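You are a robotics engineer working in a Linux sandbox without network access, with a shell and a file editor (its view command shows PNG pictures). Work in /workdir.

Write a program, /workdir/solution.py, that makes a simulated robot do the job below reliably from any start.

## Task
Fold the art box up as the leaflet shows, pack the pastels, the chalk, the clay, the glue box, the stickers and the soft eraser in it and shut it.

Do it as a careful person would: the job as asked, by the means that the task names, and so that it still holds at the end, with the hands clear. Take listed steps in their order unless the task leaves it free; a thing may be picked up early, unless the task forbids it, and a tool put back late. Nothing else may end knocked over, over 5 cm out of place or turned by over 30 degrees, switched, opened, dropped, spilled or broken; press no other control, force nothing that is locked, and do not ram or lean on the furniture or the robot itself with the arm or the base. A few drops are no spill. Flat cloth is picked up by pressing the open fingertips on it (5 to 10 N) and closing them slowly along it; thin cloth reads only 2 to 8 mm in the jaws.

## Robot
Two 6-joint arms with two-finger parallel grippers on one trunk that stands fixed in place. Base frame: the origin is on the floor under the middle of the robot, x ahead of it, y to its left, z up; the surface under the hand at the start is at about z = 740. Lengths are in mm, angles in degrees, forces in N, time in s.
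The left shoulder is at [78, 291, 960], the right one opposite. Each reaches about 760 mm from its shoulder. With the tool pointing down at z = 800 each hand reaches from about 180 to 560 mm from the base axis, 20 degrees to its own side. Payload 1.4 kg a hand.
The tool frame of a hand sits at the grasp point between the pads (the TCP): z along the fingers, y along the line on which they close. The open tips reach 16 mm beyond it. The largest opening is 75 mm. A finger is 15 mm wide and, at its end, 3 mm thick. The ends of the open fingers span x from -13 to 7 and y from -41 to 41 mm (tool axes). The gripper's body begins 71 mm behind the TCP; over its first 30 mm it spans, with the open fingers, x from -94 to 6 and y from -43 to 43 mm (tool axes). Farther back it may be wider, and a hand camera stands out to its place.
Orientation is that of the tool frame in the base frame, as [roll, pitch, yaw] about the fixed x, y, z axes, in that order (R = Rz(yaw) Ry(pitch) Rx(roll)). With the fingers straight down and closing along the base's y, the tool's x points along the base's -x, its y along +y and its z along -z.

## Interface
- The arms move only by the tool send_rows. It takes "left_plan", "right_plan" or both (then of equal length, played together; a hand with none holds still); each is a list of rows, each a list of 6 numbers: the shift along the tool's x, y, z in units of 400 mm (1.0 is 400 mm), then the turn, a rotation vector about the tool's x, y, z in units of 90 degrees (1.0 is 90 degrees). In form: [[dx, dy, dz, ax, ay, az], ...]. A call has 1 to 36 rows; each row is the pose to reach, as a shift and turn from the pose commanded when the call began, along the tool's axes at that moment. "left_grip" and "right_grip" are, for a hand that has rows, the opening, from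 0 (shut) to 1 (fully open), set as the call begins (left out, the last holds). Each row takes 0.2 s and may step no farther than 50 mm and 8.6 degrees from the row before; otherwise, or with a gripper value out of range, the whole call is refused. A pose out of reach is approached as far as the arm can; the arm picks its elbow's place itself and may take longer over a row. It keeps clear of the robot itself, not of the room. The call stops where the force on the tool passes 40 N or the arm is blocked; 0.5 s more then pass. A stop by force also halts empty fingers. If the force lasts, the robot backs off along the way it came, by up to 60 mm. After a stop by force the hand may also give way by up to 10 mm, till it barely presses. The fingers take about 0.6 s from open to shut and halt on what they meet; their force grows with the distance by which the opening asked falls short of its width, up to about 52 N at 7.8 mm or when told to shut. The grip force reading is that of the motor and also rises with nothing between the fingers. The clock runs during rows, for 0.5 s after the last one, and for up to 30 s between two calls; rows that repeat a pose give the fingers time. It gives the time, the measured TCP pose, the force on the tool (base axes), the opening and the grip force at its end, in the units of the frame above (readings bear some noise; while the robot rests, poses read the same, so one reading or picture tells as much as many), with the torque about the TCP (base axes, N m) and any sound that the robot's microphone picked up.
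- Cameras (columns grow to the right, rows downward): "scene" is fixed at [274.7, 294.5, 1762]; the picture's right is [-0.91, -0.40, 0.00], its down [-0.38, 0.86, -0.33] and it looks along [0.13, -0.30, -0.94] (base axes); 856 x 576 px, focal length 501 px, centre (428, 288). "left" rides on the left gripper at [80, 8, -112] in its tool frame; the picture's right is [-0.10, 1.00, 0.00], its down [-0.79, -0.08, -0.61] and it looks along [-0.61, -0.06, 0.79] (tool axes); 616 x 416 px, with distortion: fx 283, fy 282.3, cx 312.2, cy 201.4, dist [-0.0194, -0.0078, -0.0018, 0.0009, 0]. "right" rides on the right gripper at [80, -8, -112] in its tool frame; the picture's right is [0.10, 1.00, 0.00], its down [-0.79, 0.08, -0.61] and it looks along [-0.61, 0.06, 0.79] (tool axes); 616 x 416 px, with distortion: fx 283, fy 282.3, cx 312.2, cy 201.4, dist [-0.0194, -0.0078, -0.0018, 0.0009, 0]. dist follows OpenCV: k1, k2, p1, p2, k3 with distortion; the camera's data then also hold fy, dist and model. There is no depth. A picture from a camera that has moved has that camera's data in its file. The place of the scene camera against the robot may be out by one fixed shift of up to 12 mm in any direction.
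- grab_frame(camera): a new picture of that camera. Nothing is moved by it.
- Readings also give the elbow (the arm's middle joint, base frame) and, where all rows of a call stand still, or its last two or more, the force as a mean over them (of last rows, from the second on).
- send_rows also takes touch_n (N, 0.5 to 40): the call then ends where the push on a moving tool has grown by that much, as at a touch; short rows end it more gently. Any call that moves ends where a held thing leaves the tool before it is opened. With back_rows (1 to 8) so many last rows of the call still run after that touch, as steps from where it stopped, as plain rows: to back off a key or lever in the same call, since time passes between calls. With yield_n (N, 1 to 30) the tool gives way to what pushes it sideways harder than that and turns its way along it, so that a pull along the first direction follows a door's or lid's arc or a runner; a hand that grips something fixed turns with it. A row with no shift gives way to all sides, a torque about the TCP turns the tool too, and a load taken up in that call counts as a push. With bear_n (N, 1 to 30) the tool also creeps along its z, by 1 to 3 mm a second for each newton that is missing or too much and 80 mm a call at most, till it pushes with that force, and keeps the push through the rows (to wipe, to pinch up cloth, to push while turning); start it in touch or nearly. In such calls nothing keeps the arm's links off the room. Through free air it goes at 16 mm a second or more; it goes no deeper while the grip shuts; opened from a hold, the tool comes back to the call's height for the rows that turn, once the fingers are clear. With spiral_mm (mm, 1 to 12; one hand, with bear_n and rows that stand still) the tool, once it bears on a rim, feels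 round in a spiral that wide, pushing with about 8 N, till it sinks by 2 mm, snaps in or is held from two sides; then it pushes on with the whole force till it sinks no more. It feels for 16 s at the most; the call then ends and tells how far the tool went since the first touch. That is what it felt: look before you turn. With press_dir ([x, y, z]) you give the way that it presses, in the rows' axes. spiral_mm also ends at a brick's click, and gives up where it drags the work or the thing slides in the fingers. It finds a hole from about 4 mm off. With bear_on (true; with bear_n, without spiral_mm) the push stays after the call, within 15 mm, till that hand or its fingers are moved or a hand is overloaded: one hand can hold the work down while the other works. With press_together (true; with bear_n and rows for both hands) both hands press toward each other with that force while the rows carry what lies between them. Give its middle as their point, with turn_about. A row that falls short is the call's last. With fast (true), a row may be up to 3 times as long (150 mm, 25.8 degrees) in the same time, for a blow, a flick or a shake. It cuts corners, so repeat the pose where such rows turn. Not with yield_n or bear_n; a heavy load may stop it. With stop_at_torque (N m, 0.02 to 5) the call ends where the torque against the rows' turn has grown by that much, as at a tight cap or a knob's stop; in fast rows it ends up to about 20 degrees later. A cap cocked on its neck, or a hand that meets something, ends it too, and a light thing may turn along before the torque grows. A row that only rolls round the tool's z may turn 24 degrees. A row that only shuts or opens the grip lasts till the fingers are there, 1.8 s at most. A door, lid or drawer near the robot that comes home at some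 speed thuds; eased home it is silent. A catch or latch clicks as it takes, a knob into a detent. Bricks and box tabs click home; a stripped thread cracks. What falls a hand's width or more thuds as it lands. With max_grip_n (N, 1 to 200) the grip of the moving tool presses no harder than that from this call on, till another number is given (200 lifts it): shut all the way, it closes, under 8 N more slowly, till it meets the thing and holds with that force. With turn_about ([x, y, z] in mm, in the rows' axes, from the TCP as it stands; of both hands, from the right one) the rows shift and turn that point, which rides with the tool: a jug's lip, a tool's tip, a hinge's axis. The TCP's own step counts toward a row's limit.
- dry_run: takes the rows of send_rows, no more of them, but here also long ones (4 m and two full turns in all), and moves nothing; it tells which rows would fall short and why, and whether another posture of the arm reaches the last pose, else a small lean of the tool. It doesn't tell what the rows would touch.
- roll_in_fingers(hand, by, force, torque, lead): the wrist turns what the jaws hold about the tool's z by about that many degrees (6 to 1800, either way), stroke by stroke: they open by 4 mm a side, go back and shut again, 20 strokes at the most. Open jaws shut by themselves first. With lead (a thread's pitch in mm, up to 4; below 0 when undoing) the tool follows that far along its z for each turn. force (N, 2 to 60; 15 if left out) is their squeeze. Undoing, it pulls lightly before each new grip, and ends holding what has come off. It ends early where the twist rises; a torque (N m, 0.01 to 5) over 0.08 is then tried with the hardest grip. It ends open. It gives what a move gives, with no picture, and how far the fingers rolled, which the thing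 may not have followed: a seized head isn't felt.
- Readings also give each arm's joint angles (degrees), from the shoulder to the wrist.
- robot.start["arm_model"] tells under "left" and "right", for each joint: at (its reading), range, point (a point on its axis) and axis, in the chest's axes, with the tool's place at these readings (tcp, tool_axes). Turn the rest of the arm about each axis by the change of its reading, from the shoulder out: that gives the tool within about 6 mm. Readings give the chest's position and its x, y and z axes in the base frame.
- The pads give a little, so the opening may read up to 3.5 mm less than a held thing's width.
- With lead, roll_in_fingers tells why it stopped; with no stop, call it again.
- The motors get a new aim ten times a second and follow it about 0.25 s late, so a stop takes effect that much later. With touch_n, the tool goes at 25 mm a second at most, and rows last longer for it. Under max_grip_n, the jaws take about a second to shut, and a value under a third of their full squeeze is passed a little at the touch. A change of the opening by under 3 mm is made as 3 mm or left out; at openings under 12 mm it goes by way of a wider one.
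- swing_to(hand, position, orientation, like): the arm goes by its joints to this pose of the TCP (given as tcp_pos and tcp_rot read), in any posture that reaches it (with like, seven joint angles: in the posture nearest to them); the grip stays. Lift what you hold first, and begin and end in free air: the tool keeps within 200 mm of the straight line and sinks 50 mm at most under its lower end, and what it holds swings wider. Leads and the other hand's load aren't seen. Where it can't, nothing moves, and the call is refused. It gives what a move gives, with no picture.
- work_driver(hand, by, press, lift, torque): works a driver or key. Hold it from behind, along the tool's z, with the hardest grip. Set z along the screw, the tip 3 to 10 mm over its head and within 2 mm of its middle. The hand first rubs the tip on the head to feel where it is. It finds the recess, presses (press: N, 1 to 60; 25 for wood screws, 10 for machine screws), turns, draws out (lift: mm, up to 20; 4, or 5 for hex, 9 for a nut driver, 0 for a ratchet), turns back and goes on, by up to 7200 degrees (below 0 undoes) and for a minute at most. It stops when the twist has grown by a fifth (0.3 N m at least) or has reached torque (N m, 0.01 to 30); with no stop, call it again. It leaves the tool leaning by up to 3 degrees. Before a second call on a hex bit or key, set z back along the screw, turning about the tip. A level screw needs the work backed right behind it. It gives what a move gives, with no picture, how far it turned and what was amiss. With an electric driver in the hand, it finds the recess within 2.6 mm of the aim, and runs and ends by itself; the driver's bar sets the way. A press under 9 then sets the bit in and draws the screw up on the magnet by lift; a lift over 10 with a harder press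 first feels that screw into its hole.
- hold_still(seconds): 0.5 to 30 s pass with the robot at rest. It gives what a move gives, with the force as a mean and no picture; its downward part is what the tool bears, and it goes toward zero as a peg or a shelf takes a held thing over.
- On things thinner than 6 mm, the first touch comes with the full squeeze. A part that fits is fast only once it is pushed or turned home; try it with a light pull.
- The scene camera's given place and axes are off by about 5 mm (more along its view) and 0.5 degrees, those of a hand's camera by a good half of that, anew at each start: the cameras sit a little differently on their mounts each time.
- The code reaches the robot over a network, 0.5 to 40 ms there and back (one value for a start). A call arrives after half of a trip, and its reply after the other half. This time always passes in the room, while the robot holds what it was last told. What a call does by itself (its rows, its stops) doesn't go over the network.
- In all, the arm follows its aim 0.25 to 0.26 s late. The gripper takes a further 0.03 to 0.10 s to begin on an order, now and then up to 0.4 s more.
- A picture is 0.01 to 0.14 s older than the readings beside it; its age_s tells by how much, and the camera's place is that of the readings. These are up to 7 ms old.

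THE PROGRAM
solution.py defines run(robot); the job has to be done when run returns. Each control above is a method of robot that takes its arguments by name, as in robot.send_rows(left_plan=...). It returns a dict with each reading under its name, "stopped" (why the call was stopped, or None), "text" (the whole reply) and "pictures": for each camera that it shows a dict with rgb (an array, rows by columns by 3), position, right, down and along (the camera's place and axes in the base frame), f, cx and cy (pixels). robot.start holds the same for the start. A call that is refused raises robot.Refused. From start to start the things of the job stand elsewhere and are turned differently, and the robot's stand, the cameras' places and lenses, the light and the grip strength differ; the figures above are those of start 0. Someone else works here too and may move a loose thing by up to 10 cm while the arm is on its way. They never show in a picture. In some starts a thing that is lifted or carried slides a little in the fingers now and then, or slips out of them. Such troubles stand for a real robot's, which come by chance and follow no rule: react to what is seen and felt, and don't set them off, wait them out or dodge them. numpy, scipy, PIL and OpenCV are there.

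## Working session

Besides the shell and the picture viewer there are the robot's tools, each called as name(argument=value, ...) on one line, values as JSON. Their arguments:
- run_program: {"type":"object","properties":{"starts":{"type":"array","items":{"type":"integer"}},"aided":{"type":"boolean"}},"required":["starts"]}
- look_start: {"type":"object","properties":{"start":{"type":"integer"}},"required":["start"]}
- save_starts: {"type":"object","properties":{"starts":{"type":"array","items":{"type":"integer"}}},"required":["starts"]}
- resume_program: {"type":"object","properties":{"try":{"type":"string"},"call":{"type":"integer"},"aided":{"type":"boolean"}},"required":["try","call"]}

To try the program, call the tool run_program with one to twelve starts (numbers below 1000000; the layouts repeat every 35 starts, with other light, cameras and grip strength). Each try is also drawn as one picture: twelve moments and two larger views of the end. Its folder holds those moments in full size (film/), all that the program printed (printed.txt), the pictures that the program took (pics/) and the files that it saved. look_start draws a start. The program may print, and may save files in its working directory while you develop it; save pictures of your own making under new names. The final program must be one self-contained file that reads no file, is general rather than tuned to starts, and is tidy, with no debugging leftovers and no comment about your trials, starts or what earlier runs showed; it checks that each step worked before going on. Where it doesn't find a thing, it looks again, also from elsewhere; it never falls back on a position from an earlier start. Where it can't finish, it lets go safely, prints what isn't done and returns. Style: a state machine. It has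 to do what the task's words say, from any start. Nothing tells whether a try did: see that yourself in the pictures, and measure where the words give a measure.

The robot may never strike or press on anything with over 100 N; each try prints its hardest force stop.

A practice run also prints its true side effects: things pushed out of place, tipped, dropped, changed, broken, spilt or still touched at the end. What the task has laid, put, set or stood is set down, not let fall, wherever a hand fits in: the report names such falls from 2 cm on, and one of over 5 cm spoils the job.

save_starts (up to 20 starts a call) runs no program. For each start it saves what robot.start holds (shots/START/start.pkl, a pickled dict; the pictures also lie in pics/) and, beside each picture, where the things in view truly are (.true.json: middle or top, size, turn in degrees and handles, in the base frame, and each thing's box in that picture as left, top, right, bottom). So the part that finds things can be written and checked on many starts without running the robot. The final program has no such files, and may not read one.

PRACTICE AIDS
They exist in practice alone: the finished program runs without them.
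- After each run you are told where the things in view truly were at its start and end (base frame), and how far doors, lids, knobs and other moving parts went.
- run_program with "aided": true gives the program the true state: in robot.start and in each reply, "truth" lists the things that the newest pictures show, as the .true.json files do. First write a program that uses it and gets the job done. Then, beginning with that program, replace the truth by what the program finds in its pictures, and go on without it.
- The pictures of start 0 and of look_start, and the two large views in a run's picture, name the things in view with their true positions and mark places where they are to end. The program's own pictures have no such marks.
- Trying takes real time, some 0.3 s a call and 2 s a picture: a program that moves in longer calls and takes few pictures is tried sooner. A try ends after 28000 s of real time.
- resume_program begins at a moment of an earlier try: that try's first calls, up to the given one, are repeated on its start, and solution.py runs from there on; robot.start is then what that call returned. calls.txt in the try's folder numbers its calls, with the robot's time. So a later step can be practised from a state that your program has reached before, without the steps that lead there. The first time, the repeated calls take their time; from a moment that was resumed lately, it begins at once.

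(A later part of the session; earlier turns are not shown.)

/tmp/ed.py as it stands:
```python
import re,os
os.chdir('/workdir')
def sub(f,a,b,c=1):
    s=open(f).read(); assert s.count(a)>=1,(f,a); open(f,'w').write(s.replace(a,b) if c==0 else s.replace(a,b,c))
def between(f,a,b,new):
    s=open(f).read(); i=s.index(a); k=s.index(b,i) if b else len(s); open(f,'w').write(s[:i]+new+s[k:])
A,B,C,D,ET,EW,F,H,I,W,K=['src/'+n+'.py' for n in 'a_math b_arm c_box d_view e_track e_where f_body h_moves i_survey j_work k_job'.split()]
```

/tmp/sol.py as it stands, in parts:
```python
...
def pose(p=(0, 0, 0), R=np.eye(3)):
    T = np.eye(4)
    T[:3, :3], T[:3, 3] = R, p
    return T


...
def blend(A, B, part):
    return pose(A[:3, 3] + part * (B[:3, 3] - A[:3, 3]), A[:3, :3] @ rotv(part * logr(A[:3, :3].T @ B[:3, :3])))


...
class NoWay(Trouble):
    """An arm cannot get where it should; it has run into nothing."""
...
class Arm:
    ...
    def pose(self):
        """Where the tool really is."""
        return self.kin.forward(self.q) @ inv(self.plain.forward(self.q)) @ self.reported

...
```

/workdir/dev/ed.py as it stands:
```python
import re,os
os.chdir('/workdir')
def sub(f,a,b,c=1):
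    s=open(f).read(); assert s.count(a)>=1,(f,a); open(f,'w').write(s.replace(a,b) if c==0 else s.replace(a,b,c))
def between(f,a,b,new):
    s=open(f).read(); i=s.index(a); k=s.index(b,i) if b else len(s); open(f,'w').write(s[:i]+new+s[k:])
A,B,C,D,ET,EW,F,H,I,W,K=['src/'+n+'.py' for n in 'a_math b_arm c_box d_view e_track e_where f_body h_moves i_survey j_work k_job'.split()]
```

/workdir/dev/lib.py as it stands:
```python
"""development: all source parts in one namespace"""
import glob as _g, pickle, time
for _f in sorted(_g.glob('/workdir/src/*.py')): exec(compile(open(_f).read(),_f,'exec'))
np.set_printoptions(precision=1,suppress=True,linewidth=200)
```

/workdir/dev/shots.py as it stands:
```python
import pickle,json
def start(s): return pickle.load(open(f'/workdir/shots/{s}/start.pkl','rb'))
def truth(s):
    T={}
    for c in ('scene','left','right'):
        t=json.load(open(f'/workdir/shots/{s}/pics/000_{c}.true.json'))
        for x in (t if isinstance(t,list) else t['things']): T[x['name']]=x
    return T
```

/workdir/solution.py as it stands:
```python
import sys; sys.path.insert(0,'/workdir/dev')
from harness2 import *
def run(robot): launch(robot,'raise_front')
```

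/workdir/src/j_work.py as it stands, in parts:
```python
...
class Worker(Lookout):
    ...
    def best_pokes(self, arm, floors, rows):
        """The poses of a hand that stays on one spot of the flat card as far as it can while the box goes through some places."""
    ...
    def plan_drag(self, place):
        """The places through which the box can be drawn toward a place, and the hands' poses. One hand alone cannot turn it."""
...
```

```bash
cd /workdir; for s in 3 0 10; do echo "--- $s"; sed -n '/^blank/,/== hook_side/p' runs/060_start$s/log.txt | cut -c1-170; done
```

```text
--- 3
blank [386.8 -66.2] 33.1 err [ 0.8 -1.2] 0.1 offsets [-0.1  0.2  0.2  3.2  0.8 -0.3 -0.5 -0.8 -1.  -0.  -0. ] [-0.4  0.   0.5 -2.3 -1.9  2.   0.1  1.6 -0.2 -0.1 -0. ]
things [('past', (-1, -2, 0, 17)), ('glue', (1, -1, 0, 20)), ('stic', (3, -2, 0, 20)), ('chal', (1, -1, -1, 21)), ('clay', (1, -1, 0, 18)), ('soft', (2, 0, -1, 16))]
table [207.8 -67.7] 0.5 [(array([ 0., -1.,  0.]), np.float64(482.9187496521083))]
== plan_work at call 48, 75 s, cpu 21.4
work 7.4 [385. -34.] -20 ['chalk'] 0
  found chalk [550.8 136.8 750.5] err [1.3 0.1 0.5] 0 (85, 36, 21) tilt 0
  pick chalk left [1.3 1. ]
  at chalk: l tip [249.4  80.2   5.1] err [ 1.2 -0.5  3.5] [-0.3 -0.1  0. ] F [0.6 0.1 0.3] w 62.2
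  lifted: l tip [247.3  84.6  32.9] err [-0.9  4.  -8.7] [0.8 0.6 0.2] F [-1.8  1.1  0.3] w 35.9
  put: l tip [280.8 394.2   2.4] err [-4.2 -1.   0.8] [-0.   0.7 -0. ] F [-0.4 -0.7  2.9] w 35.9
  found chalk [406.1 413.5 750.5] err [ 0.1 -0.   0.5] 0 (85, 36, 21) tilt 0
  put chalk [7.6 0.1]
== drag_blank at call 61, 112 s, cpu 2.3
SNAP 0 look 0.96 [387. -66.] 33 err [-0.1 -0.3 -0.1] tilt 0 
drag 9 2 [385. -34.] -20
  poked: l tip [  0.1 229.5  -0.5] err [ 0.1 -0.5 -1.9] [-0.3  0.   0. ] F [-0.9  1.4  6.7] w 0.0
  poked: r tip [  -2.5 -114.9    2.4] err [-2.5  0.1  1. ] [ 0.2  0.4 -0.1] F [-2.2  0.   9.3] w 0.0
  OFF right [44.3  8.4] call 74 [ 28.9  39.9 104.   36.2  91.7  -2.1] [ 30.   42.5 106.4  39.3  89.1  -1.4]
  drawn: l tip [196.3 174.4  -0.6] err [-3.8  8.1 -1.7] [ 1.7  0.7 -0.4] F [-3.1  2.4  5.2] w 0.0
  drawn: r tip [-64.  -45.6   3.5] err [11.7 -4.7  2. ] [-0.3 -2.2 -0.2] F [ 3.8 -1.9 10.6] w 0.0
  lost 0.22
SNAP 1 look 0.95 [382. -36.] -2 err [0.2 0.7 0.4] tilt 0 
== drag_blank at call 75, 136 s, cpu 1.1
SNAP 2 look 0.96 [381. -37.] -2 err [-0.5 -0.2  0.4] tilt 0 
drag 9 2 [385. -34.] -20
  poked: l tip [ -2.4 280.2  -0.7] err [-2.4  0.2 -2.1] [0.1 0.4 0.1] F [-0.7  0.3  8.1] w 0.0
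  poked: r tip [  -0.6 -116.3    2.9] err [-0.6 -1.3  1.5] [ 0.1  0.  -0.3] F [-2.1 -0.4 10.5] w 0.0
  drawn: l tip [ 84.7 270.8  -0.6] err [-7.8  2.5 -1.7] [0.5 1.4 0.1] F [-5.7  1.5  8. ] w 0.0
  drawn: r tip [ -25.7 -104.7    3.6] err [7.  1.6 2.1] [ 0.3 -1.2 -0.3] F [ 5.  -1.7 10.8] w 0.0
SNAP 3 look 0.96 [387. -31.] -14 err [ 0.3 -0.   0.3] tilt 0 
== drag_blank at call 92, 160 s, cpu 0.7
SNAP 4 look 0.96 [386. -32.] -14 err [-0.3 -0.5  0.3] tilt 0 
== hook_side at call 97, 165 s, cpu 0.3
--- 0
blank [522.  -44.1] -21.5 err [-1.   2.9] 0.5 offsets [ 0.3  0.2 -0.2 -2.7  2.2 -1.1  0.2 -0.7 -0.5 -0.1  0.2] [ 0.2  0.2  0.5  1.4  0.5  5.7 -0.5  2.   0.1 -0.1 -0. ]
things [('past', (-2, 4, 0, 17)), ('glue', (2, 2, 2, 20)), ('stic', (0, 4, 1, 20)), ('chal', (-1, 4, 0, 21)), ('clay', (-1, 3, 2, 18)), ('soft', (-1, 5, 1, 16))]
table [307.  -44.1] 0.0 [(array([ 0., -1.,  0.]), np.float64(472.0))]
== plan_work at call 48, 76 s, cpu 21.3
work 1.0 [415. -18.] -20 ['pastels', 'chalk'] 30
  found pastels [556.8 380.1 748.5] err [2.3 2.8 0.5] 0 (92, 54, 17) tilt 0
  pick pastels left [2.3 0.2]
  at pastels: l tip [-123.7  406.5    3. ] err [ 1.2 -0.9 -0.1] [-0.   0.1  0.1] F [ 0.3  0.  -0.2] w 74.9
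  lifted: l tip [-125.   404.5   34.3] err [-2.1 -3.1 -8.8] [-0.6  1.1 -0.2] F [ 2.9  1.8 -1.7] w 53.5
  put: l tip [-172.6  450.6    1.6] err [-2.5 -2.8 -1.4] [-0.4  0.6  0. ] F [-0.1 -0.2  2.1] w 53.5
  found pastels [525.  439.  748.5] err [0.7 0.8 0.5] 0 (92, 54, 17) tilt 0
  put pastels [5.1 0.2]
  found chalk [406.1 269.5 750.5] err [1.2 0.7 0.5] 0 (85, 36, 21) tilt 0
  pick chalk left [0.2 0.1]
  at chalk: l tip [-221.7  249.9    3.7] err [1.  0.4 2.1] [ 0.  -0.4  0.1] F [-0.1  0.1  0.4] w 63.0
  lifted: l tip [-225.5  249.2   36.7] err [-2.9 -0.2 -4.9] [-0.1  0.5 -0. ] F [-0.5 -0.3 -0.5] w 35.6
  put: l tip [-311.3  483.2    0.3] err [-0.1 -0.3 -1.3] [ 0.  -0.1 -0.1] F [-1.4 -2.3  1.4] w 35.6
  found chalk [411.4 519.6 750.5] err [ 1.3 -0.2  0.5] 0 (85, 36, 21) tilt 0
  put chalk [1.4 0.1]
== drag_blank at call 77, 129 s, cpu 2.3
SNAP 0 look 0.93 [522. -44.] -21 err [ 0.3 -0.5  0.3] tilt 0 
drag 9 2 [415. -18.] -20
  poked: l tip [ -8.5 278.    2.9] err [-8.5 -2.  -0.9] [-0.2  1.8  0.1] F [-2.5  0.1 11.1] w 0.0
  poked: r tip [  -0.6 -115.9    1.4] err [-0.6 -0.9  0. ] [-0.3  0.1 -0.1] F [0.5 0.6 9.3] w 0.0
  drawn: l tip [-112.9  264.4    3.5] err [ 3.6 -1.  -0.4] [ 0.1 -0.5 -0.3] F [ 3.5 -0.   7.8] w 0.0
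  drawn: r tip [ -99.9 -125.1    2.4] err [6.3 4.4 1. ] [ 0.9 -1.2 -0.1] F [3.9 0.6 9.8] w 0.0
SNAP 1 look 0.96 [438. -24.] -20 err [-0.8  0.4 -0.5] tilt 0 
== drag_blank at call 91, 154 s, cpu 0.7
SNAP 2 look 0.95 [438. -25.] -20 err [-0.5 -0.1 -0.4] tilt 0 
== hook_side at call 96, 159 s, cpu 0.3
--- 10
blank [ 412.  -156.3] 36.3 err [-1.   1.7] 0.3 offsets [-0.6  0.3  0.  -0.7 -1.9  2.4 -0.2 -0.4  0.2  0.2 -0.2] [ 0.   0.   0.2  0.1  0.1 -2.9 -0.1  0.8 -1.2  0.1  0.2]
things [('past', (-1, 2, 1, 17)), ('glue', (0, 2, 1, 20)), ('stic', (0, 2, 0, 20)), ('chal', (0, 2, 2, 21)), ('clay', (-1, 2, 1, 18)), ('soft', (0, 1, 0, 16))]
table [ 205.  -156.3] 0.0 [(array([ 0., -1.,  0.]), np.float64(576.0))]
== plan_work at call 48, 82 s, cpu 20.3
work 4.4 [ 385. -130.] -15 ['pastels'] 0
  found pastels [298.2 264.9 748.5] err [4.6 0.9 0.5] 0 (92, 54, 17) tilt 0
  pick pastels left [2.5 0.8]
  at pastels: l tip [159.  405.8   2.6] err [ 1.2 -1.   1. ] [-0.1 -0.3  0.2] F [-1.1  0.2  1.5] w 74.9
  lifted: l tip [156.5 408.3  39.8] err [-1.4  1.5 -1.8] [0.3 0.4 0.1] F [ 0.7  0.3 -1.3] w 53.4
  put: l tip [196.9 471.4   1.6] err [ 1.3 -1.3 -0. ] [-0.3 -0.3 -0.1] F [ 0.2 -1.5  1.8] w 53.4
  found pastels [289.4 341.  748.5] err [5.3 2.1 0.5] 0 (92, 54, 17) tilt 0
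  put pastels [1.2 0.1]
== drag_blank at call 61, 112 s, cpu 1.8
SNAP 0 look 0.96 [ 412. -156.] 36 err [ 0.1 -0.2 -0.1] tilt 0 
drag 9 2 [ 385. -130.] -15
  poked: l tip [ -0.3 280.4   2.3] err [-0.3  0.4  0.9] [-0.2 -0.  -0.1] F [-0.6  0.8  9.1] w 0.0
  poked: r tip [  -2.3 -113.3    0.8] err [-2.3  1.7 -0.6] [ 0.2  0.4 -0.1] F [ 0.5 -0.3  8.3] w 0.0
  OFF left [36.8  6.4] call 74 [22.7 58.2 69.6 55.5 91.1 -2.4] [22.1 60.8 68.9 47.8 93.8 -2.7]
  drawn: l tip [205.7 223.1   1.8] err [-6.7 10.8  0.4] [ 1.8  1.4 -0.2] F [-4.   3.3  8.4] w 0.0
  drawn: r tip [-88.6 -38.8   1.8] err [ 7.4 -4.4  0.5] [-0.4 -1.6 -0.3] F [ 3.2 -2.7  8.7] w 0.0
  lost 0.47
SNAP 1 look 0.96 [ 391. -137.] 3 err [ 0.4  0.1 -0.2] tilt 0 
== drag_blank at call 75, 134 s, cpu 1.1
SNAP 2 look 0.96 [ 391. -137.] 3 err [ 0.2 -0.4 -0.2] tilt 0 
drag 9 2 [ 385. -130.] -15
  poked: l tip [ -1.3 280.6   2. ] err [-1.3  0.6  0.6] [ 0.2  0.1 -0. ] F [-2.7  1.3  9.5] w 0.0
  poked: r tip [  -0.4 -115.2    1.2] err [-0.4 -0.2 -0.2] [-0.  -0.1 -0.1] F [ 0.2 -0.4 10.4] w 0.0
  OFF left [43.1  8.3] call 90 [22.9 58.7 68.9 56.3 90.9 -2.3] [22.4 61.  68.8 46.  92.9 -2.4]
  drawn: l tip [ 69.9 276.6   1.3] err [-12.5   3.5   0.3] [ 0.7  2.8 -0.2] F [-6.3  1.9  8.8] w 0.0
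  drawn: r tip [ -36.3 -102.7    1.8] err [ 5.9 -1.   0.4] [ 0.1 -0.7 -0.3] F [ 4.5 -0.8 10.5] w 0.0
SNAP 3 look 0.95 [ 389. -133.] -8 err [-0.  -0.1  0.2] tilt 0 
== drag_blank at call 91, 156 s, cpu 0.7
SNAP 4 look 0.96 [ 389. -133.] -7 err [ 0.1 -0.3 -0.2] tilt 0 
drag 9 2 [ 385. -130.] -15
  poked: l tip [ -2.5 281.1   1.2] err [-2.5  1.1 -0.2] [0.3 0.5 0.2] F [-1.7  0.6 11. ] w 0.0
  poked: r tip [  -1.3 -114.9    1.4] err [-1.3  0.1  0. ] [ 0.1 -0.1 -0.1] F [-0.6  0.  10. ] w 0.0
  OFF left [47.9  9. ] call 107 [22.9 58.4 69.4 56.  91.3 -2.2] [22.5 61.2 68.8 44.9 92.6 -2.4]
  drawn: l tip [ 18.8 282.8   1.1] err [-13.9   2.7   0.2] [ 0.6  2.7 -0.1] F [-6.9  0.5 10.7] w 0.0
  drawn: r tip [ -13.7 -112.5    1.8] err [ 5.3 -1.   0.3] [ 0.3 -0.7 -0.5] F [ 4.1 -1.4 11.6] w 0.0
SNAP 5 look 0.95 [ 387. -131.] -11 err [ 0.3  0.7 -0.1] tilt 0 
== drag_blank at call 108, 178 s, cpu 0.8
SNAP 6 look 0.96 [ 387. -132.] -11 err [ 0.3 -0.2 -0.4] tilt 0 
== hook_side at call 113, 182 s, cpu 0.3
```

```bash
cd /workdir/dev; cat > /tmp/e.py <<'EOF'
import sys; sys.path.insert(0,'/workdir/dev')
from ed import *
between(W,"    def plan_drag(self, place):","    def drag_box",'''    def plan_drag(self, place):
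        """The places through which the box can be drawn toward a place, and the hands' poses.

        The box lags behind the fingers, so they go farther than it is to. One hand alone cannot turn it.
        """
        here, front, back, lag = self.box.floor, (-115, -55), (175, 230, 280), 0.8
        for goal, rows in ((place, {self.left: back, self.right: front}), (pose(place[:3, 3], here[:3, :3]), {self.right: front + (55,)})):
            travel = max(np.linalg.norm(app(goal, spot) - app(here, spot)) for spot in ([0, -115, 0], [0, 280, 0]))
            parts = np.linspace(0, np.clip(230 / (travel + 1), 0.5, 1 / lag), 9)
            poses = {arm: self.best_pokes(arm, [blend(here, goal, part) for part in parts], rows[arm]) for arm in rows}
            count = min(map(len, poses.values())) if len(rows) > 1 else min(len(poses[self.right]), 4)
            if count > 2:
                return [blend(here, goal, lag * part) for part in parts[:count]], {arm: path[:count] for arm, path in poses.items()}
        raise NoWay('the hands cannot draw the box to its place')

''')
EOF
python3 /tmp/e.py; cat all.py; cat mk2.py; cat fake.py; cat map.py
```

```text
"""all.py stop [starts]: mock runs from the fake surveys"""
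from mk2 import *
import harness2,multiprocessing,io
import lib; lib.print=lambda *a:None
def one(n):
    harness2.LOG[0]=io.StringIO(); j=MockJob.__new__(MockJob); j.__dict__.update(pickle.load(open(f'/tmp/fake/{n}.pkl','rb'))); j.robot=Count(Mock(),0); j.visits=Counter(); j.working='survey'; state='plan_work'; t=time.process_time()
    try:
        k=0
        while state and state!=sys.argv[1] and k<55: k+=1; j.visits[state]+=1; log(f'[{state}]'); state=getattr(j,state)()
    except Trouble as e: log('FAIL',e)
    except Exception: log(traceback.format_exc()[-700:])
    L=[l.strip() for l in harness2.LOG[0].getvalue().split('\n') if l and (not l.startswith('  ') or 'CLOSE' in l and int(l.split()[2])<0 or 'route' in l and int(l.split()[2])<-8)]
    return f'{n} ({time.process_time()-t:.0f}s) '+' '.join(l for l,m in zip(L,L[1:]+['[']) if not(l[0]=='[' and m[0]=='['))
with multiprocessing.Pool(2) as p:
    for r in p.imap(one,[int(a) for a in sys.argv[2:]] or range(35)): print(r,flush=True)
"""mk2.py stop [from] [run]: offline reach check from a checkpoint, then write the dev stub"""
import sys,os,glob,pickle,traceback
from harness2 import *
import shots
class Mock:
    Refused=Exception
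    def __init__(s): s.start={}; s.t=0; s.w={}
    def swing_to(s,**k): return dict(stopped=None,text='',time_s=s.t)
    def hold_still(s,seconds): s.t+=seconds; return dict(stopped=None,text="",time_s=s.t)
    def send_rows(s,**k):
        r=dict(stopped=None,text='heard: click')
        for n in ('left','right'):
            if n+'_grip' in k: s.w[n]=max(k[n+'_grip']*75,2 if k.get('max_grip_n')!=GRIP_FORCE else 0)
        s.t+=.2*len(k.get('left_plan') or k['right_plan'])+.5; r['time_s']=s.t; return r
class MockJob(DevJob):
    def check_lid(s): return None
    def note(s,r):
        if 'left_tcp_pos' in r: return super().note(r)
        for a in (s.left,s.right): a.q=a.kin.inverse(a.goal)[0]; a.reported=a.plain.forward(a.q); a.opening=s.robot.r.w.get(a.name,a.opening)
        s.t=r['time_s']; s.heard+='click'; return r
    def plan_move(s,*a):
        r=super().plan_move(*a); s.width=r and r[1].width; return r
    def grip(s,arm,o,*a,**k):
        super().grip(arm,o,*a,**k)
        if k.get('max_grip_n')==GRIP_FORCE: arm.opening=s.robot.r.w[arm.name]=s.width
        elif o==0 and k: arm.opening=s.robot.r.w[arm.name]=9
def brief(f='log.txt'): return ''.join(l for l in open(f) if not l.startswith('  ') or any(k in l for k in ('CLOSE','route')))
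if __name__=='__main__':
    stop=sys.argv[1] if len(sys.argv)>1 and sys.argv[1]!='-' else None
    open('/workdir/solution.py','w').write(f"import sys; sys.path.insert(0,'/workdir/dev')\nfrom harness2 import *\ndef run(robot): launch(robot,{stop!r})\n")
    if len(sys.argv)>2:
        m=Mock(); os.makedirs('/tmp/mock',exist_ok=True); os.chdir('/tmp/mock')
        f=max(glob.glob(f'/workdir/runs/{sys.argv[3] if len(sys.argv)>3 else "*"}/k2_{sys.argv[2]}_*.pkl'),key=os.path.getmtime); ck=pickle.load(open(f,'rb')); os.utime(f)
        print('resume',f.split('/')[3],'call',ck['n']); m.start['time_s']=m.t=ck['d']['t']
        try: launch(m,stop,MockJob); print(brief(),'mock ok')
        except Exception: print(open('log.txt').read()[-1500:])
"""a survey checkpoint for every layout from its start pictures and the truth -> /tmp/fake/S.pkl"""
from mk2 import *
os.makedirs('/tmp/fake',exist_ok=True)
FE=Table.front_edge
for n in map(int,sys.argv[1:]):
    m=Mock(); m.start=shots.start(n); T=shots.truth(n); j=MockJob.__new__(MockJob); j.mock=True; Body.__init__(j,m)
    if cos(T['art box']['yaw'])<0: j.reset(-1)
    T={t['name']:t for t in mirror_truth(list(T.values()),j.mirror)}; box=Box(floor_from(T,None))
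    balls=[np.concatenate(p) for p in zip(*[a.kin.balls(a.q,a.opening) for a in (j.left,j.right)])]
    V=[View(c,m.start['pictures'][c.name] if j.mirror==1 else reflected(m.start['pictures'][c.name]),balls) for c in (j.scene,j.left.camera,j.right.camera)]
    for v in V:
        if v.camera.arm: v.pose=v.pose@swivel(box,v,8)[0]
        refine(box,[v],{},(20,14,9,6,4,2),np.repeat([8,3] if v.camera.arm else [8,.5],3),outline=True)
        f,c=support(box,[v]); v.good=not v.camera.arm or f>max(25,.6*c)
    for k in THINGS:
        if k in T: j.blocks[k]=Block(pose([*T[k]['centre'][:2],740+THINGS[k].size[2]/2],Rz(T[k]['yaw'])),THINGS[k].size)
    if n not in (4,7):
        def fe(votes,blank):
            near=(np.linalg.norm(GRID-blank.floor[:2,3],axis=-1)<520)&(votes!=0)
            sc={e:votes[near][GRID[near][:,0]>e].sum()-votes[near][GRID[near][:,0]<=e].sum() for e in (205,255,305,355)}
            return pose([max(sc,key=sc.get),0,740])
        Table.front_edge=staticmethod(fe)
    else: Table.front_edge=staticmethod(FE)
    j.box=box; j.table=Table([v for v in V if v.good],box,list(j.blocks.values())); j.blocks['table']=j.table
    for a in (j.left,j.right): a.command=a.goal=pose([330,-300*a.kin.sign,960],FRONT_GRIP); a.q=a.kin.inverse(a.goal)[0]; a.reported=a.plain.forward(a.q); a.adrift=False
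    print(n,[k for k in THINGS if k not in T],box.floor[:2,3].round(),round(yaw_of(box.floor)),j.table.pose[:2,3].round(),round(yaw_of(j.table.pose)),[(w[:2].round(1).tolist(),round(e)) for w,e in j.table.walls])
    pickle.dump({k:v for k,v in j.__dict__.items() if k!='robot'},open(f'/tmp/fake/{n}.pkl','wb'))
from ck import *
def job(n=2):
    j=MockJob.__new__(MockJob); j.__dict__.update(pickle.load(open(f'/tmp/fake/{n}.pkl','rb'))); j.robot=Count(Mock(),0); return j
if __name__=='__main__':
    j=job(); j.blocks={}
    grip=pinch(24,-80+15+0,-28,-1)
    for yaw in (-30,-20,-10,0):
        for x in (370,385,400,415,430,445):
            row=[]
            for y in (-160,-100,-40,20):
                P=on_table(x,y,yaw); j.box=Box(P)
                h=j.best_way(j.right,far_press_ways(-1))
                g=pinch(24,-80-app(h[2].path[-1].pose,TIP)[1] if h else -15,-28,-1)
                m=j.margin(j.left,carry_path(g,P,P@pose([-9,0,0])),20,skip=[*PANELS,'partner'])
                t=[j.best_way(j.right,w,[(0,P)]) for w in tray_ways(30)]
                row.append(f"h{h[0] if h else -99:4.0f} c{m.min():4.0f}@{m.argmin():2d} t"+''.join('.' if a is None else '%x'%int(min(a[0]-a[2].worth,15)) for a in t))
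            print(yaw,x,' | '.join(row),flush=True)
```

```bash
cd /workdir/dev; time python3 all.py - 5 11 2>&1 | cut -c1-1500; python3 mk2.py -; cat ../solution.py
```

```text
5 (66s) [plan_work] work 8.7 [400. -50.] -20 ['soft eraser'] 0 [drag_blank] drag 9 2 [400. -50.] -20 [hook_side] plan 7 [front_ears] plan 12 [front_ears] plan -18 [front_ears] plan 12 [back_ears] plan 13 [back_ears] plan 7 (array([345., -55.]), 2) [raise_lid] plan 9 [fold_wings] plan 11 (array([345., -55.]), -22) [fold_wings] plan 13 (array([345., -80.]), 2) [fold_wings] plan 13 (array([345., -80.]), 10) [fold_wings] plan 19 [fold_flap] plan 8 (array([345., -80.]), -14) [set_box] plan 19 (array([370., -30.]), 10) [lower_lid] plan 12
11 (48s) [plan_work] work 9.7 [415. -66.] -20 [] 30 [drag_blank] drag 9 2 [415. -66.] -20 [hook_side] plan 7 [front_ears] plan 12 [front_ears] plan -20 [front_ears] plan 12 [back_ears] plan 13 [back_ears] plan 6 (array([395., -30.]), 10) [raise_lid] plan 5 (array([ 470., -105.]), -6) [fold_wings] plan 16 [fold_wings] plan 14 (array([ 470., -105.]), 18) [fold_wings] plan 16 [fold_wings] plan 18 [fold_flap] plan 7 (array([470., -55.]), -6) [set_box] plan 18 (array([395., -30.]), 10) [pack] draw soft eraser [ 737. -361.] [ 558. -345.] [lower_lid] plan 12
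import sys; sys.path.insert(0,'/workdir/dev')
from harness2 import *
def run(robot): launch(robot,None)
real	1m7.293s
user	1m53.006s
sys	0m1.827s
```

run_program(starts=[11,19,21,24,5,8,16,30,33,34,1,9], aided=true)

```text
start 11: the program ran to its end; ended at 1044 s after 680 calls; force stops 0; side effects: none; picture: runs/062_start11/film.png
truly, at the start (base frame, mm): art box middle [510.0, -111.0, 741.0], turned -23.0 degrees; pastels middle [383.0, 380.0, 748.0], turned 157.0 degrees; art box inside top [510.0, -110.0, 743.0], turned -23.0 degrees; chalk middle [523.0, 324.0, 750.0], turned 163.0 degrees; clay middle [714.0, 280.0, 749.0], turned 130.0 degrees; glue box middle [399.0, -425.0, 750.0], turned 20.0 degrees; stickers middle [594.0, -390.0, 750.0], turned 37.0 degrees; soft eraser middle [737.0, -361.0, 748.0], turned -50.0 degrees; art box left front ear middle [348.0, -165.0, 741.0], turned to -0.0 degrees (shut 90.0, open 0.0); art box inner wall middle [442.0, -270.0, 741.0], turned to -0.0 degrees (shut 90.0, open 0.0); art box wall top middle [453.0, -243.0, 741.0], turned to -0.0 degrees (shut 90.0, open 0.0); art box front wall middle [465.0, -216.0, 741.0], turned to -0.0 degrees (shut 90.0, open 0.0); art box left back ear middle [436.0, 42.0, 741.0], turned to 0.0 degrees (shut 90.0, open 0.0); art box left lid wing middle [490.0, 141.0, 741.0], turned to 0.0 degrees (shut 90.0, open 0.0); art box left side middle [392.0, -61.0, 741.0], turned to 0.0 degrees (shut 90.0, open 0.0); art box right front ear middle [583.0, -265.0, 741.0], turned to -0.0 degrees (shut 90.0, open 0.0)
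truly, at the end (base frame, mm): art box middle [399.0, -35.0, 741.0], turned 10.0 degrees; pastels middle [358.0, -7.0, 751.0], turned -170.0 degrees; art box inside top [398.0, -33.0, 743.0], turned 10.0 degrees; chalk middle [357.0, -4.0, 770.0], turned -170.0 degrees; clay middle [373.0, -75.0, 752.0], turned -170.0 degrees; glue box middle [444.0, -31.0, 753.0], turned -79.0 degrees; stickers middle [459.0, -28.0, 773.0], turned -170.0 degrees; soft eraser middle [409.0, -64.0, 779.0], turned 16.0 degrees; art box lid flap middle [348.0, 247.0, 839.0], turned to 76.2 degrees (shut 90.0, open 0.0); art box lid middle [361.0, 174.0, 789.0], turned to -0.8 degrees (shut 90.0, open 0.0); art box left lid wing middle [266.0, 153.0, 810.0], turned to 88.1 degrees (shut 90.0, open 0.0); art box right lid wing middle [457.0, 187.0, 810.0], turned to 91.7 degrees (shut 90.0, open 0.0); art box left front ear middle [342.0, -130.0, 768.0], turned to 89.6 degrees (shut 90.0, open 0.0); art box wall top middle [413.0, -117.0, 795.0], turned to 79.8 degrees (shut 90.0, open 0.0); art box front wall middle [414.0, -120.0, 768.0], turned to 89.6 degrees (shut 90.0, open 0.0); art box inner wall middle [413.0, -113.0, 770.0], turned to 99.3 degrees (shut 90.0, open 0.0)
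truly, parts that move: art box left front ear turns from 90 (shut) to 0 (open) degrees: -0 at the start, -76.1 to 145.2 on the way, 89.6 at the end; art box inner wall turns from 90 (shut) to 0 (open) degrees: -0 at the start, -0 to 120.1 on the way, 99.3 at the end; art box wall top turns from 90 (shut) to 0 (open) degrees: -0 at the start, -0 to 97.3 on the way, 79.8 at the end; art box front wall turns from 90 (shut) to 0 (open) degrees: -0 at the start, -0 to 90.5 on the way, 89.6 at the end; art box left back ear turns from 90 (shut) to 0 (open) degrees: 0 at the start, -76 to 172 on the way, 90 at the end; art box left lid wing turns from 90 (shut) to 0 (open) degrees: 0 at the start, -0.1 to 149.9 on the way, 88.1 at the end; art box left side turns from 90 (shut) to 0 (open) degrees: 0 at the start, 0 to 160.6 on the way, 89.5 at the end; art box right front ear turns from 90 (shut) to 0 (open) degrees: -0 at the start, -52.1 to 145.3 on the way, 89.6 at the end

start 19: the program ran to its end; ended at 1003 s after 589 calls; force stops 0; side effects: none; picture: runs/062_start19/film.png
truly, at the start (base frame, mm): art box middle [503.0, -105.0, 741.0], turned -13.0 degrees; pastels middle [371.0, 359.0, 748.0], turned 46.0 degrees; art box inside top [503.0, -103.0, 743.0], turned -13.0 degrees; chalk middle [490.0, 315.0, 750.0], turned -165.0 degrees; clay middle [389.0, 228.0, 749.0], turned 109.0 degrees; glue box middle [514.0, -483.0, 750.0], turned -155.0 degrees; stickers middle [756.0, -469.0, 750.0], turned -60.0 degrees; soft eraser middle [618.0, -385.0, 748.0], turned 51.0 degrees; art box left back ear middle [404.0, 34.0, 741.0], turned to 0.0 degrees (shut 90.0, open 0.0); art box left lid wing middle [439.0, 140.0, 741.0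], turned to 0.0 degrees (shut 90.0, open 0.0); art box left side middle [378.0, -76.0, 741.0], turned to 0.0 degrees (shut 90.0, open 0.0); art box back wall middle [528.0, 5.0, 741.0], turned to -0.0 degrees (shut 90.0, open 0.0); art box lid middle [553.0, 111.0, 741.0], turned to 0.0 degrees (shut 90.0, open 0.0); art box left front ear middle [353.0, -186.0, 741.0], turned to -0.0 degrees (shut 90.0, open 0.0); art box lid flap middle [576.0, 211.0, 741.0], turned to 0.0 degrees (shut 90.0, open 0.0); art box front wall middle [477.0, -215.0, 741.0], turned to -0.0 degrees (shut 90.0, open 0.0)
truly, at the end (base frame, mm): art box wall top middle [413.0, -125.0, 795.0], turned to 79.7 degrees (shut 90.0, open 0.0); art box front wall middle [413.0, -128.0, 768.0], turned to 89.6 degrees (shut 90.0, open 0.0); art box inner wall middle [412.0, -121.0, 770.0], turned to 99.4 degrees (shut 90.0, open 0.0); art box lid flap middle [411.0, -116.0, 768.0], turned to 85.9 degrees (shut 90.0, open 0.0); art box left side middle [298.0, -60.0, 768.0], turned to 89.7 degrees (shut 90.0, open 0.0); art box left lid wing middle [302.0, -55.0, 771.0], turned to 88.3 degrees (shut 90.0, open 0.0); art box back wall middle [383.0, 44.0, 768.0], turned to 87.7 degrees (shut 90.0, open 0.0); art box lid middle [397.0, -35.0, 792.0], turned to 93.9 degrees (shut 90.0, open 0.0); art box right lid wing middle [494.0, -21.0, 771.0], turned to 88.2 degrees (shut 90.0, open 0.0); art box right side middle [499.0, -25.0, 768.0], turned to 89.7 degrees (shut 90.0, open 0.0)
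truly, parts that move: art box left back ear turns from 90 (shut) to 0 (open) degrees: 0 at the start, -77.3 to 172 on the way, 89.5 at the end; art box left lid wing turns from 90 (shut) to 0 (open) degrees: 0 at the start, -0.2 to 150.3 on the way, 88.3 at the end; art box left side turns from 90 (shut) to 0 (open) degrees: 0 at the start, 0 to 160.9 on the way, 89.7 at the end; art box back wall turns from 90 (shut) to 0 (open) degrees: -0 at the start, -2.1 to 90.5 on the way, 87.7 at the end; art box lid turns from 90 (shut) to 0 (open) degrees: 0 at the start, -1.2 to 94.4 on the way, 93.9 at the end; art box left front ear turns from 90 (shut) to 0 (open) degrees: -0 at the start, -77.4 to 144.8 on the way, 89.6 at the end; art box lid flap turns from 90 (shut) to 0 (open) degrees: 0 at the start, -0.1 to 149.2 on the way, 85.9 at the end; art box front wall turns from 90 (shut) to 0 (open) degrees: -0 at the start, -0 to 90.5 on the way, 89.6 at the end

start 21: the program ran to its end; ended at 934 s after 520 calls; force stops 0; side effects: none; picture: runs/062_start21/film.png
truly, at the start (base frame, mm): art box middle [521.0, -101.0, 741.0], turned 13.0 degrees; pastels middle [505.0, 368.0, 748.0], turned 43.0 degrees; art box inside top [520.0, -100.0, 743.0], turned 13.0 degrees; chalk middle [744.0, 279.0, 750.0], turned 37.0 degrees; clay middle [345.0, 253.0, 749.0], turned 27.0 degrees; glue box middle [631.0, -330.0, 750.0], turned -28.0 degrees; stickers middle [392.0, -435.0, 750.0], turned 151.0 degrees; soft eraser middle [316.0, -442.0, 748.0], turned 58.0 degrees; art box left side middle [396.0, -131.0, 741.0], turned to 0.0 degrees (shut 90.0, open 0.0); art box left front ear middle [423.0, -241.0, 741.0], turned to -0.0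 degrees (shut 90.0, open 0.0); art box left back ear middle [370.0, -22.0, 741.0], turned to 0.0 degrees (shut 90.0, open 0.0); art box front wall middle [547.0, -211.0, 741.0], turned to -0.0 degrees (shut 90.0, open 0.0); art box wall top middle [554.0, -240.0, 741.0], turned to -0.0 degrees (shut 90.0, open 0.0); art box inner wall middle [561.0, -269.0, 741.0], turned to -0.0 degrees (shut 90.0, open 0.0); art box back wall middle [494.0, 9.0, 741.0], turned to -0.0 degrees (shut 90.0, open 0.0); art box left lid wing middle [354.0, 90.0, 741.0], turned to 0.0 degrees (shut 90.0, open 0.0)
truly, at the end (base frame, mm): art box middle [374.0, -37.0, 741.0], turned 10.0 degrees; art box wall top middle [388.0, -119.0, 795.0], turned to 79.8 degrees (shut 90.0, open 0.0); art box front wall middle [389.0, -123.0, 768.0], turned to 89.6 degrees (shut 90.0, open 0.0); art box inner wall middle [388.0, -116.0, 770.0], turned to 99.3 degrees (shut 90.0, open 0.0); art box lid flap middle [387.0, -111.0, 768.0], turned to 86.1 degrees (shut 90.0, open 0.0); art box left side middle [274.0, -54.0, 768.0], turned to 89.7 degrees (shut 90.0, open 0.0); art box left lid wing middle [277.0, -49.0, 772.0], turned to 88.2 degrees (shut 90.0, open 0.0); art box back wall middle [360.0, 49.0, 768.0], turned to 87.7 degrees (shut 90.0, open 0.0); art box lid middle [373.0, -30.0, 792.0], turned to 93.7 degrees (shut 90.0, open 0.0); art box right lid wing middle [470.0, -17.0, 772.0], turned to 88.5 degrees (shut 90.0, open 0.0); art box right side middle [475.0, -20.0, 768.0], turned to 89.7 degrees (shut 90.0, open 0.0)
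truly, parts that move: art box left side turns from 90 (shut) to 0 (open) degrees: 0 at the start, 0 to 161 on the way, 89.7 at the end; art box left front ear turns from 90 (shut) to 0 (open) degrees: -0 at the start, -77.8 to 144.9 on the way, 89.6 at the end; art box left back ear turns from 90 (shut) to 0 (open) degrees: 0 at the start, -77.8 to 172 on the way, 89.5 at the end; art box front wall turns from 90 (shut) to 0 (open) degrees: -0 at the start, -0 to 90.5 on the way, 89.6 at the end; art box wall top turns from 90 (shut) to 0 (open) degrees: -0 at the start, -0 to 96.5 on the way, 79.8 at the end; art box inner wall turns from 90 (shut) to 0 (open) degrees: -0 at the start, -0 to 120 on the way, 99.3 at the end; art box back wall turns from 90 (shut) to 0 (open) degrees: -0 at the start, -0 to 90.5 on the way, 87.7 at the end; art box left lid wing turns from 90 (shut) to 0 (open) degrees: 0 at the start, 0 to 150.2 on the way, 88.2 at the end

start 24: the program ran to its end; ended at 112 s after 77 calls; force stops 0; side effects: none; picture: runs/062_start24/film.png
truly, at the start (base frame, mm): art box middle [503.0, -173.0, 741.0], turned -14.0 degrees; pastels middle [449.0, 272.0, 748.0], turned -171.0 degrees; art box inside top [504.0, -171.0, 743.0], turned -14.0 degrees; chalk middle [554.0, 245.0, 750.0], turned 90.0 degrees; clay middle [717.0, 295.0, 749.0], turned -135.0 degrees; glue box middle [444.0, -465.0, 750.0], turned -29.0 degrees; stickers middle [687.0, -364.0, 750.0], turned -137.0 degrees; soft eraser middle [741.0, -478.0, 748.0], turned 114.0 degrees; art box left lid wing middle [442.0, 73.0, 741.0], turned to 0.0 degrees (shut 90.0, open 0.0); art box left back ear middle [405.0, -33.0, 741.0], turned to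 0.0 degrees (shut 90.0, open 0.0); art box left side middle [379.0, -143.0, 741.0], turned to 0.0 degrees (shut 90.0, open 0.0); art box lid middle [555.0, 42.0, 741.0], turned to 0.0 degrees (shut 90.0, open 0.0); art box back wall middle [530.0, -63.0, 741.0], turned to -0.0 degrees (shut 90.0, open 0.0); art box lid flap middle [580.0, 143.0, 741.0], turned to 0.0 degrees (shut 90.0, open 0.0); art box left front ear middle [352.0, -252.0, 741.0], turned to -0.0 degrees (shut 90.0, open 0.0); art box inner wall middle [463.0, -340.0, 741.0], turned to -0.0 degrees (shut 90.0, open 0.0)
truly, at the end (base frame, mm): art box middle [503.0, -173.0, 741.0], turned -14.0 degrees; pastels middle [449.0, 272.0, 748.0], turned -171.0 degrees; art box inside top [504.0, -171.0, 743.0], turned -14.0 degrees; chalk middle [554.0, 245.0, 750.0], turned 90.0 degrees; clay middle [717.0, 295.0, 749.0], turned -135.0 degrees; glue box middle [444.0, -465.0, 750.0], turned -29.0 degrees; stickers middle [687.0, -364.0, 750.0], turned -137.0 degrees; soft eraser middle [741.0, -478.0, 748.0], turned 114.0 degrees; art box left front ear middle [352.0, -252.0, 741.0], turned to -0.0 degrees (shut 90.0, open 0.0); art box inner wall middle [463.0, -340.0, 741.0], turned to -0.0 degrees (shut 90.0, open 0.0); art box wall top middle [470.0, -312.0, 741.0], turned to -0.0 degrees (shut 90.0, open 0.0); art box front wall middle [477.0, -283.0, 741.0], turned to -0.0 degrees (shut 90.0, open 0.0); art box left side middle [379.0, -143.0, 741.0], turned to 0.0 degrees (shut 90.0, open 0.0); art box left lid wing middle [442.0, 73.0, 741.0], turned to 0.0 degrees (shut 90.0, open 0.0); art box right front ear middle [601.0, -312.0, 741.0], turned to -0.0 degrees (shut 90.0, open 0.0);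 art box left back ear middle [405.0, -33.0, 741.0], turned to 0.0 degrees (shut 90.0, open 0.0)
truly, parts that move: art box left lid wing turns from 90 (shut) to 0 (open) degrees: 0 at the start, 0 to 0 on the way, 0 at the end; art box left back ear turns from 90 (shut) to 0 (open) degrees: 0 at the start, 0 to 0 on the way, 0 at the end; art box left side turns from 90 (shut) to 0 (open) degrees: 0 at the start, 0 to 0 on the way, 0 at the end; art box lid turns from 90 (shut) to 0 (open) degrees: 0 at the start, 0 to 0 on the way, 0 at the end; art box back wall turns from 90 (shut) to 0 (open) degrees: -0 at the start, -0 to -0 on the way, -0 at the end; art box lid flap turns from 90 (shut) to 0 (open) degrees: 0 at the start, 0 to 0 on the way, 0 at the end; art box left front ear turns from 90 (shut) to 0 (open) degrees: -0 at the start, -0 to -0 on the way, -0 at the end; art box inner wall turns from 90 (shut) to 0 (open) degrees: -0 at the start, -0 to -0 on the way, -0 at the end

start 5: the program ran to its end; ended at 112 s after 78 calls; force stops 0; side effects: none; picture: runs/062_start5/film.png
truly, at the start (base frame, mm): art box middle [386.0, -16.0, 741.0], turned 12.0 degrees; pastels middle [308.0, 534.0, 748.0], turned 38.0 degrees; art box inside top [386.0, -14.0, 743.0], turned 12.0 degrees; chalk middle [392.0, 419.0, 750.0], turned -82.0 degrees; clay middle [587.0, 338.0, 749.0], turned -77.0 degrees; glue box middle [357.0, -349.0, 750.0], turned 40.0 degrees; stickers middle [542.0, -322.0, 750.0], turned -97.0 degrees; soft eraser middle [304.0, -258.0, 748.0], turned -74.0 degrees; art box left front ear middle [285.0, -153.0, 741.0], turned to -0.0 degrees (shut 90.0, open 0.0); art box left side middle [261.0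, -43.0, 741.0], turned to 0.0 degrees (shut 90.0, open 0.0); art box front wall middle [411.0, -126.0, 741.0], turned to -0.0 degrees (shut 90.0, open 0.0); art box wall top middle [417.0, -155.0, 741.0], turned to -0.0 degrees (shut 90.0, open 0.0); art box inner wall middle [423.0, -184.0, 741.0], turned to -0.0 degrees (shut 90.0, open 0.0); art box lid flap middle [316.0, 302.0, 741.0], turned to 0.0 degrees (shut 90.0, open 0.0); art box left back ear middle [237.0, 67.0, 741.0], turned to 0.0 degrees (shut 90.0, open 0.0); art box back wall middle [362.0, 95.0, 741.0], turned to -0.0 degrees (shut 90.0, open 0.0)
truly, at the end (base frame, mm): art box middle [386.0, -16.0, 741.0], turned 12.0 degrees; pastels middle [308.0, 534.0, 748.0], turned 38.0 degrees; art box inside top [386.0, -14.0, 743.0], turned 12.0 degrees; chalk middle [392.0, 419.0, 750.0], turned -82.0 degrees; clay middle [587.0, 338.0, 749.0], turned -77.0 degrees; glue box middle [357.0, -349.0, 750.0], turned 40.0 degrees; stickers middle [542.0, -322.0, 750.0], turned -97.0 degrees; soft eraser middle [304.0, -258.0, 748.0], turned -74.0 degrees; art box lid flap middle [316.0, 302.0, 741.0], turned to 0.0 degrees (shut 90.0, open 0.0); art box lid middle [339.0, 201.0, 741.0], turned to 0.0 degrees (shut 90.0, open 0.0); art box right lid wing middle [453.0, 229.0, 741.0], turned to 0.0 degrees (shut 90.0, open 0.0); art box inner wall middle [423.0, -184.0, 741.0], turned to -0.0 degrees (shut 90.0, open 0.0); art box left front ear middle [285.0, -153.0, 741.0], turned to -0.0 degrees (shut 90.0, open 0.0); art box left lid wing middle [223.0, 179.0, 741.0], turned to 0.0 degrees (shut 90.0, open 0.0); art box wall top middle [417.0, -155.0, 741.0], turned to -0.0 degrees (shut 90.0,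 open 0.0); art box front wall middle [411.0, -126.0, 741.0], turned to -0.0 degrees (shut 90.0, open 0.0)
truly, parts that move: art box left front ear turns from 90 (shut) to 0 (open) degrees: -0 at the start, -0 to -0 on the way, -0 at the end; art box left side turns from 90 (shut) to 0 (open) degrees: 0 at the start, 0 to 0 on the way, 0 at the end; art box front wall turns from 90 (shut) to 0 (open) degrees: -0 at the start, -0 to -0 on the way, -0 at the end; art box wall top turns from 90 (shut) to 0 (open) degrees: -0 at the start, -0 to -0 on the way, -0 at the end; art box inner wall turns from 90 (shut) to 0 (open) degrees: -0 at the start, -0 to -0 on the way, -0 at the end; art box lid flap turns from 90 (shut) to 0 (open) degrees: 0 at the start, 0 to 0 on the way, 0 at the end; art box left back ear turns from 90 (shut) to 0 (open) degrees: 0 at the start, 0 to 0 on the way, 0 at the end; art box back wall turns from 90 (shut) to 0 (open) degrees: -0 at the start, -0 to -0 on the way, -0 at the end

start 8: the program ran to its end; ended at 1174 s after 705 calls; force stops 0; side effects: none; picture: runs/062_start8/film.png
truly, at the start (base frame, mm): art box middle [410.0, -90.0, 741.0], turned 152.0 degrees; pastels middle [650.0, 228.0, 748.0], turned -2.0 degrees; art box inside top [409.0, -92.0, 743.0], turned 152.0 degrees; chalk middle [373.0, 310.0, 750.0], turned -175.0 degrees; clay middle [471.0, 400.0, 749.0], turned -46.0 degrees; glue box middle [653.0, -434.0, 750.0], turned -18.0 degrees; stickers middle [511.0, -399.0, 750.0], turned -99.0 degrees; soft eraser middle [573.0, -313.0, 748.0], turned -29.0 degrees; art box lid flap middle [258.0, -377.0, 741.0], turned to 0.0 degrees (shut 90.0, open 0.0); art box lid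 middle [306.0, -286.0, 741.0], turned to 0.0 degrees (shut 90.0, open 0.0); art box left lid wing middle [408.0, -344.0, 741.0], turned to 0.0 degrees (shut 90.0, open 0.0); art box right lid wing middle [201.0, -234.0, 741.0], turned to 0.0 degrees (shut 90.0, open 0.0); art box back wall middle [357.0, -190.0, 741.0], turned to -0.0 degrees (shut 90.0, open 0.0); art box left back ear middle [470.0, -250.0, 741.0], turned to 0.0 degrees (shut 90.0, open 0.0); art box right back ear middle [244.0, -130.0, 741.0], turned to 0.0 degrees (shut 90.0, open 0.0); art box right front ear middle [349.0, 69.0, 741.0], turned to -0.0 degrees (shut 90.0, open 0.0)
truly, at the end (base frame, mm): art box middle [372.0, 33.0, 741.0], turned 170.0 degrees; pastels middle [333.0, 14.0, 751.0], turned -9.0 degrees; art box inside top [372.0, 31.0, 743.0], turned 170.0 degrees; chalk middle [336.0, 24.0, 770.0], turned 145.0 degrees; clay middle [426.0, 55.0, 752.0], turned -100.0 degrees; glue box middle [422.0, 43.0, 771.0], turned 79.0 degrees; stickers middle [411.0, -34.0, 753.0], turned -6.0 degrees; soft eraser middle [412.0, -16.0, 781.0], turned 73.0 degrees; art box lid flap middle [322.0, -247.0, 844.0], turned to 76.1 degrees (shut 90.0, open 0.0); art box lid middle [335.0, -176.0, 792.0], turned to -0.6 degrees (shut 90.0, open 0.0); art box left lid wing middle [432.0, -188.0, 812.0], turned to 88.5 degrees (shut 90.0, open 0.0); art box right lid wing middle [240.0, -154.0, 812.0], turned to 88.1 degrees (shut 90.0, open 0.0); art box wall top middle [387.0, 115.0, 795.0], turned to 87.9 degrees (shut 90.0, open 0.0); art box front wall middle [388.0, 118.0, 768.0], turned to 89.5 degrees (shut 90.0, open 0.0); art box inner wall middle [386.0, 111.0, 769.0], turned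 to 91.3 degrees (shut 90.0, open 0.0); art box left front ear middle [458.0, 102.0, 768.0], turned to 89.6 degrees (shut 90.0, open 0.0)
truly, parts that move: art box lid flap turns from 90 (shut) to 0 (open) degrees: 0 at the start, -0.1 to 148.9 on the way, 76.1 at the end; art box lid turns from 90 (shut) to 0 (open) degrees: 0 at the start, -0.8 to 12 on the way, -0.6 at the end; art box left lid wing turns from 90 (shut) to 0 (open) degrees: 0 at the start, -0.4 to 150.5 on the way, 88.5 at the end; art box right lid wing turns from 90 (shut) to 0 (open) degrees: 0 at the start, -0.1 to 149.8 on the way, 88.1 at the end; art box back wall turns from 90 (shut) to 0 (open) degrees: -0 at the start, -2 to 27.5 on the way, 22.2 at the end; art box left back ear turns from 90 (shut) to 0 (open) degrees: 0 at the start, -76.6 to 172 on the way, 84.9 at the end; art box right back ear turns from 90 (shut) to 0 (open) degrees: 0 at the start, -78.6 to 172 on the way, 90.1 at the end; art box right front ear turns from 90 (shut) to 0 (open) degrees: -0 at the start, -39.8 to 145.3 on the way, 89.6 at the end

start 16: the program ran to its end; ended at 429 s after 250 calls; force stops 0; side effects: none; picture: runs/062_start16/film.png
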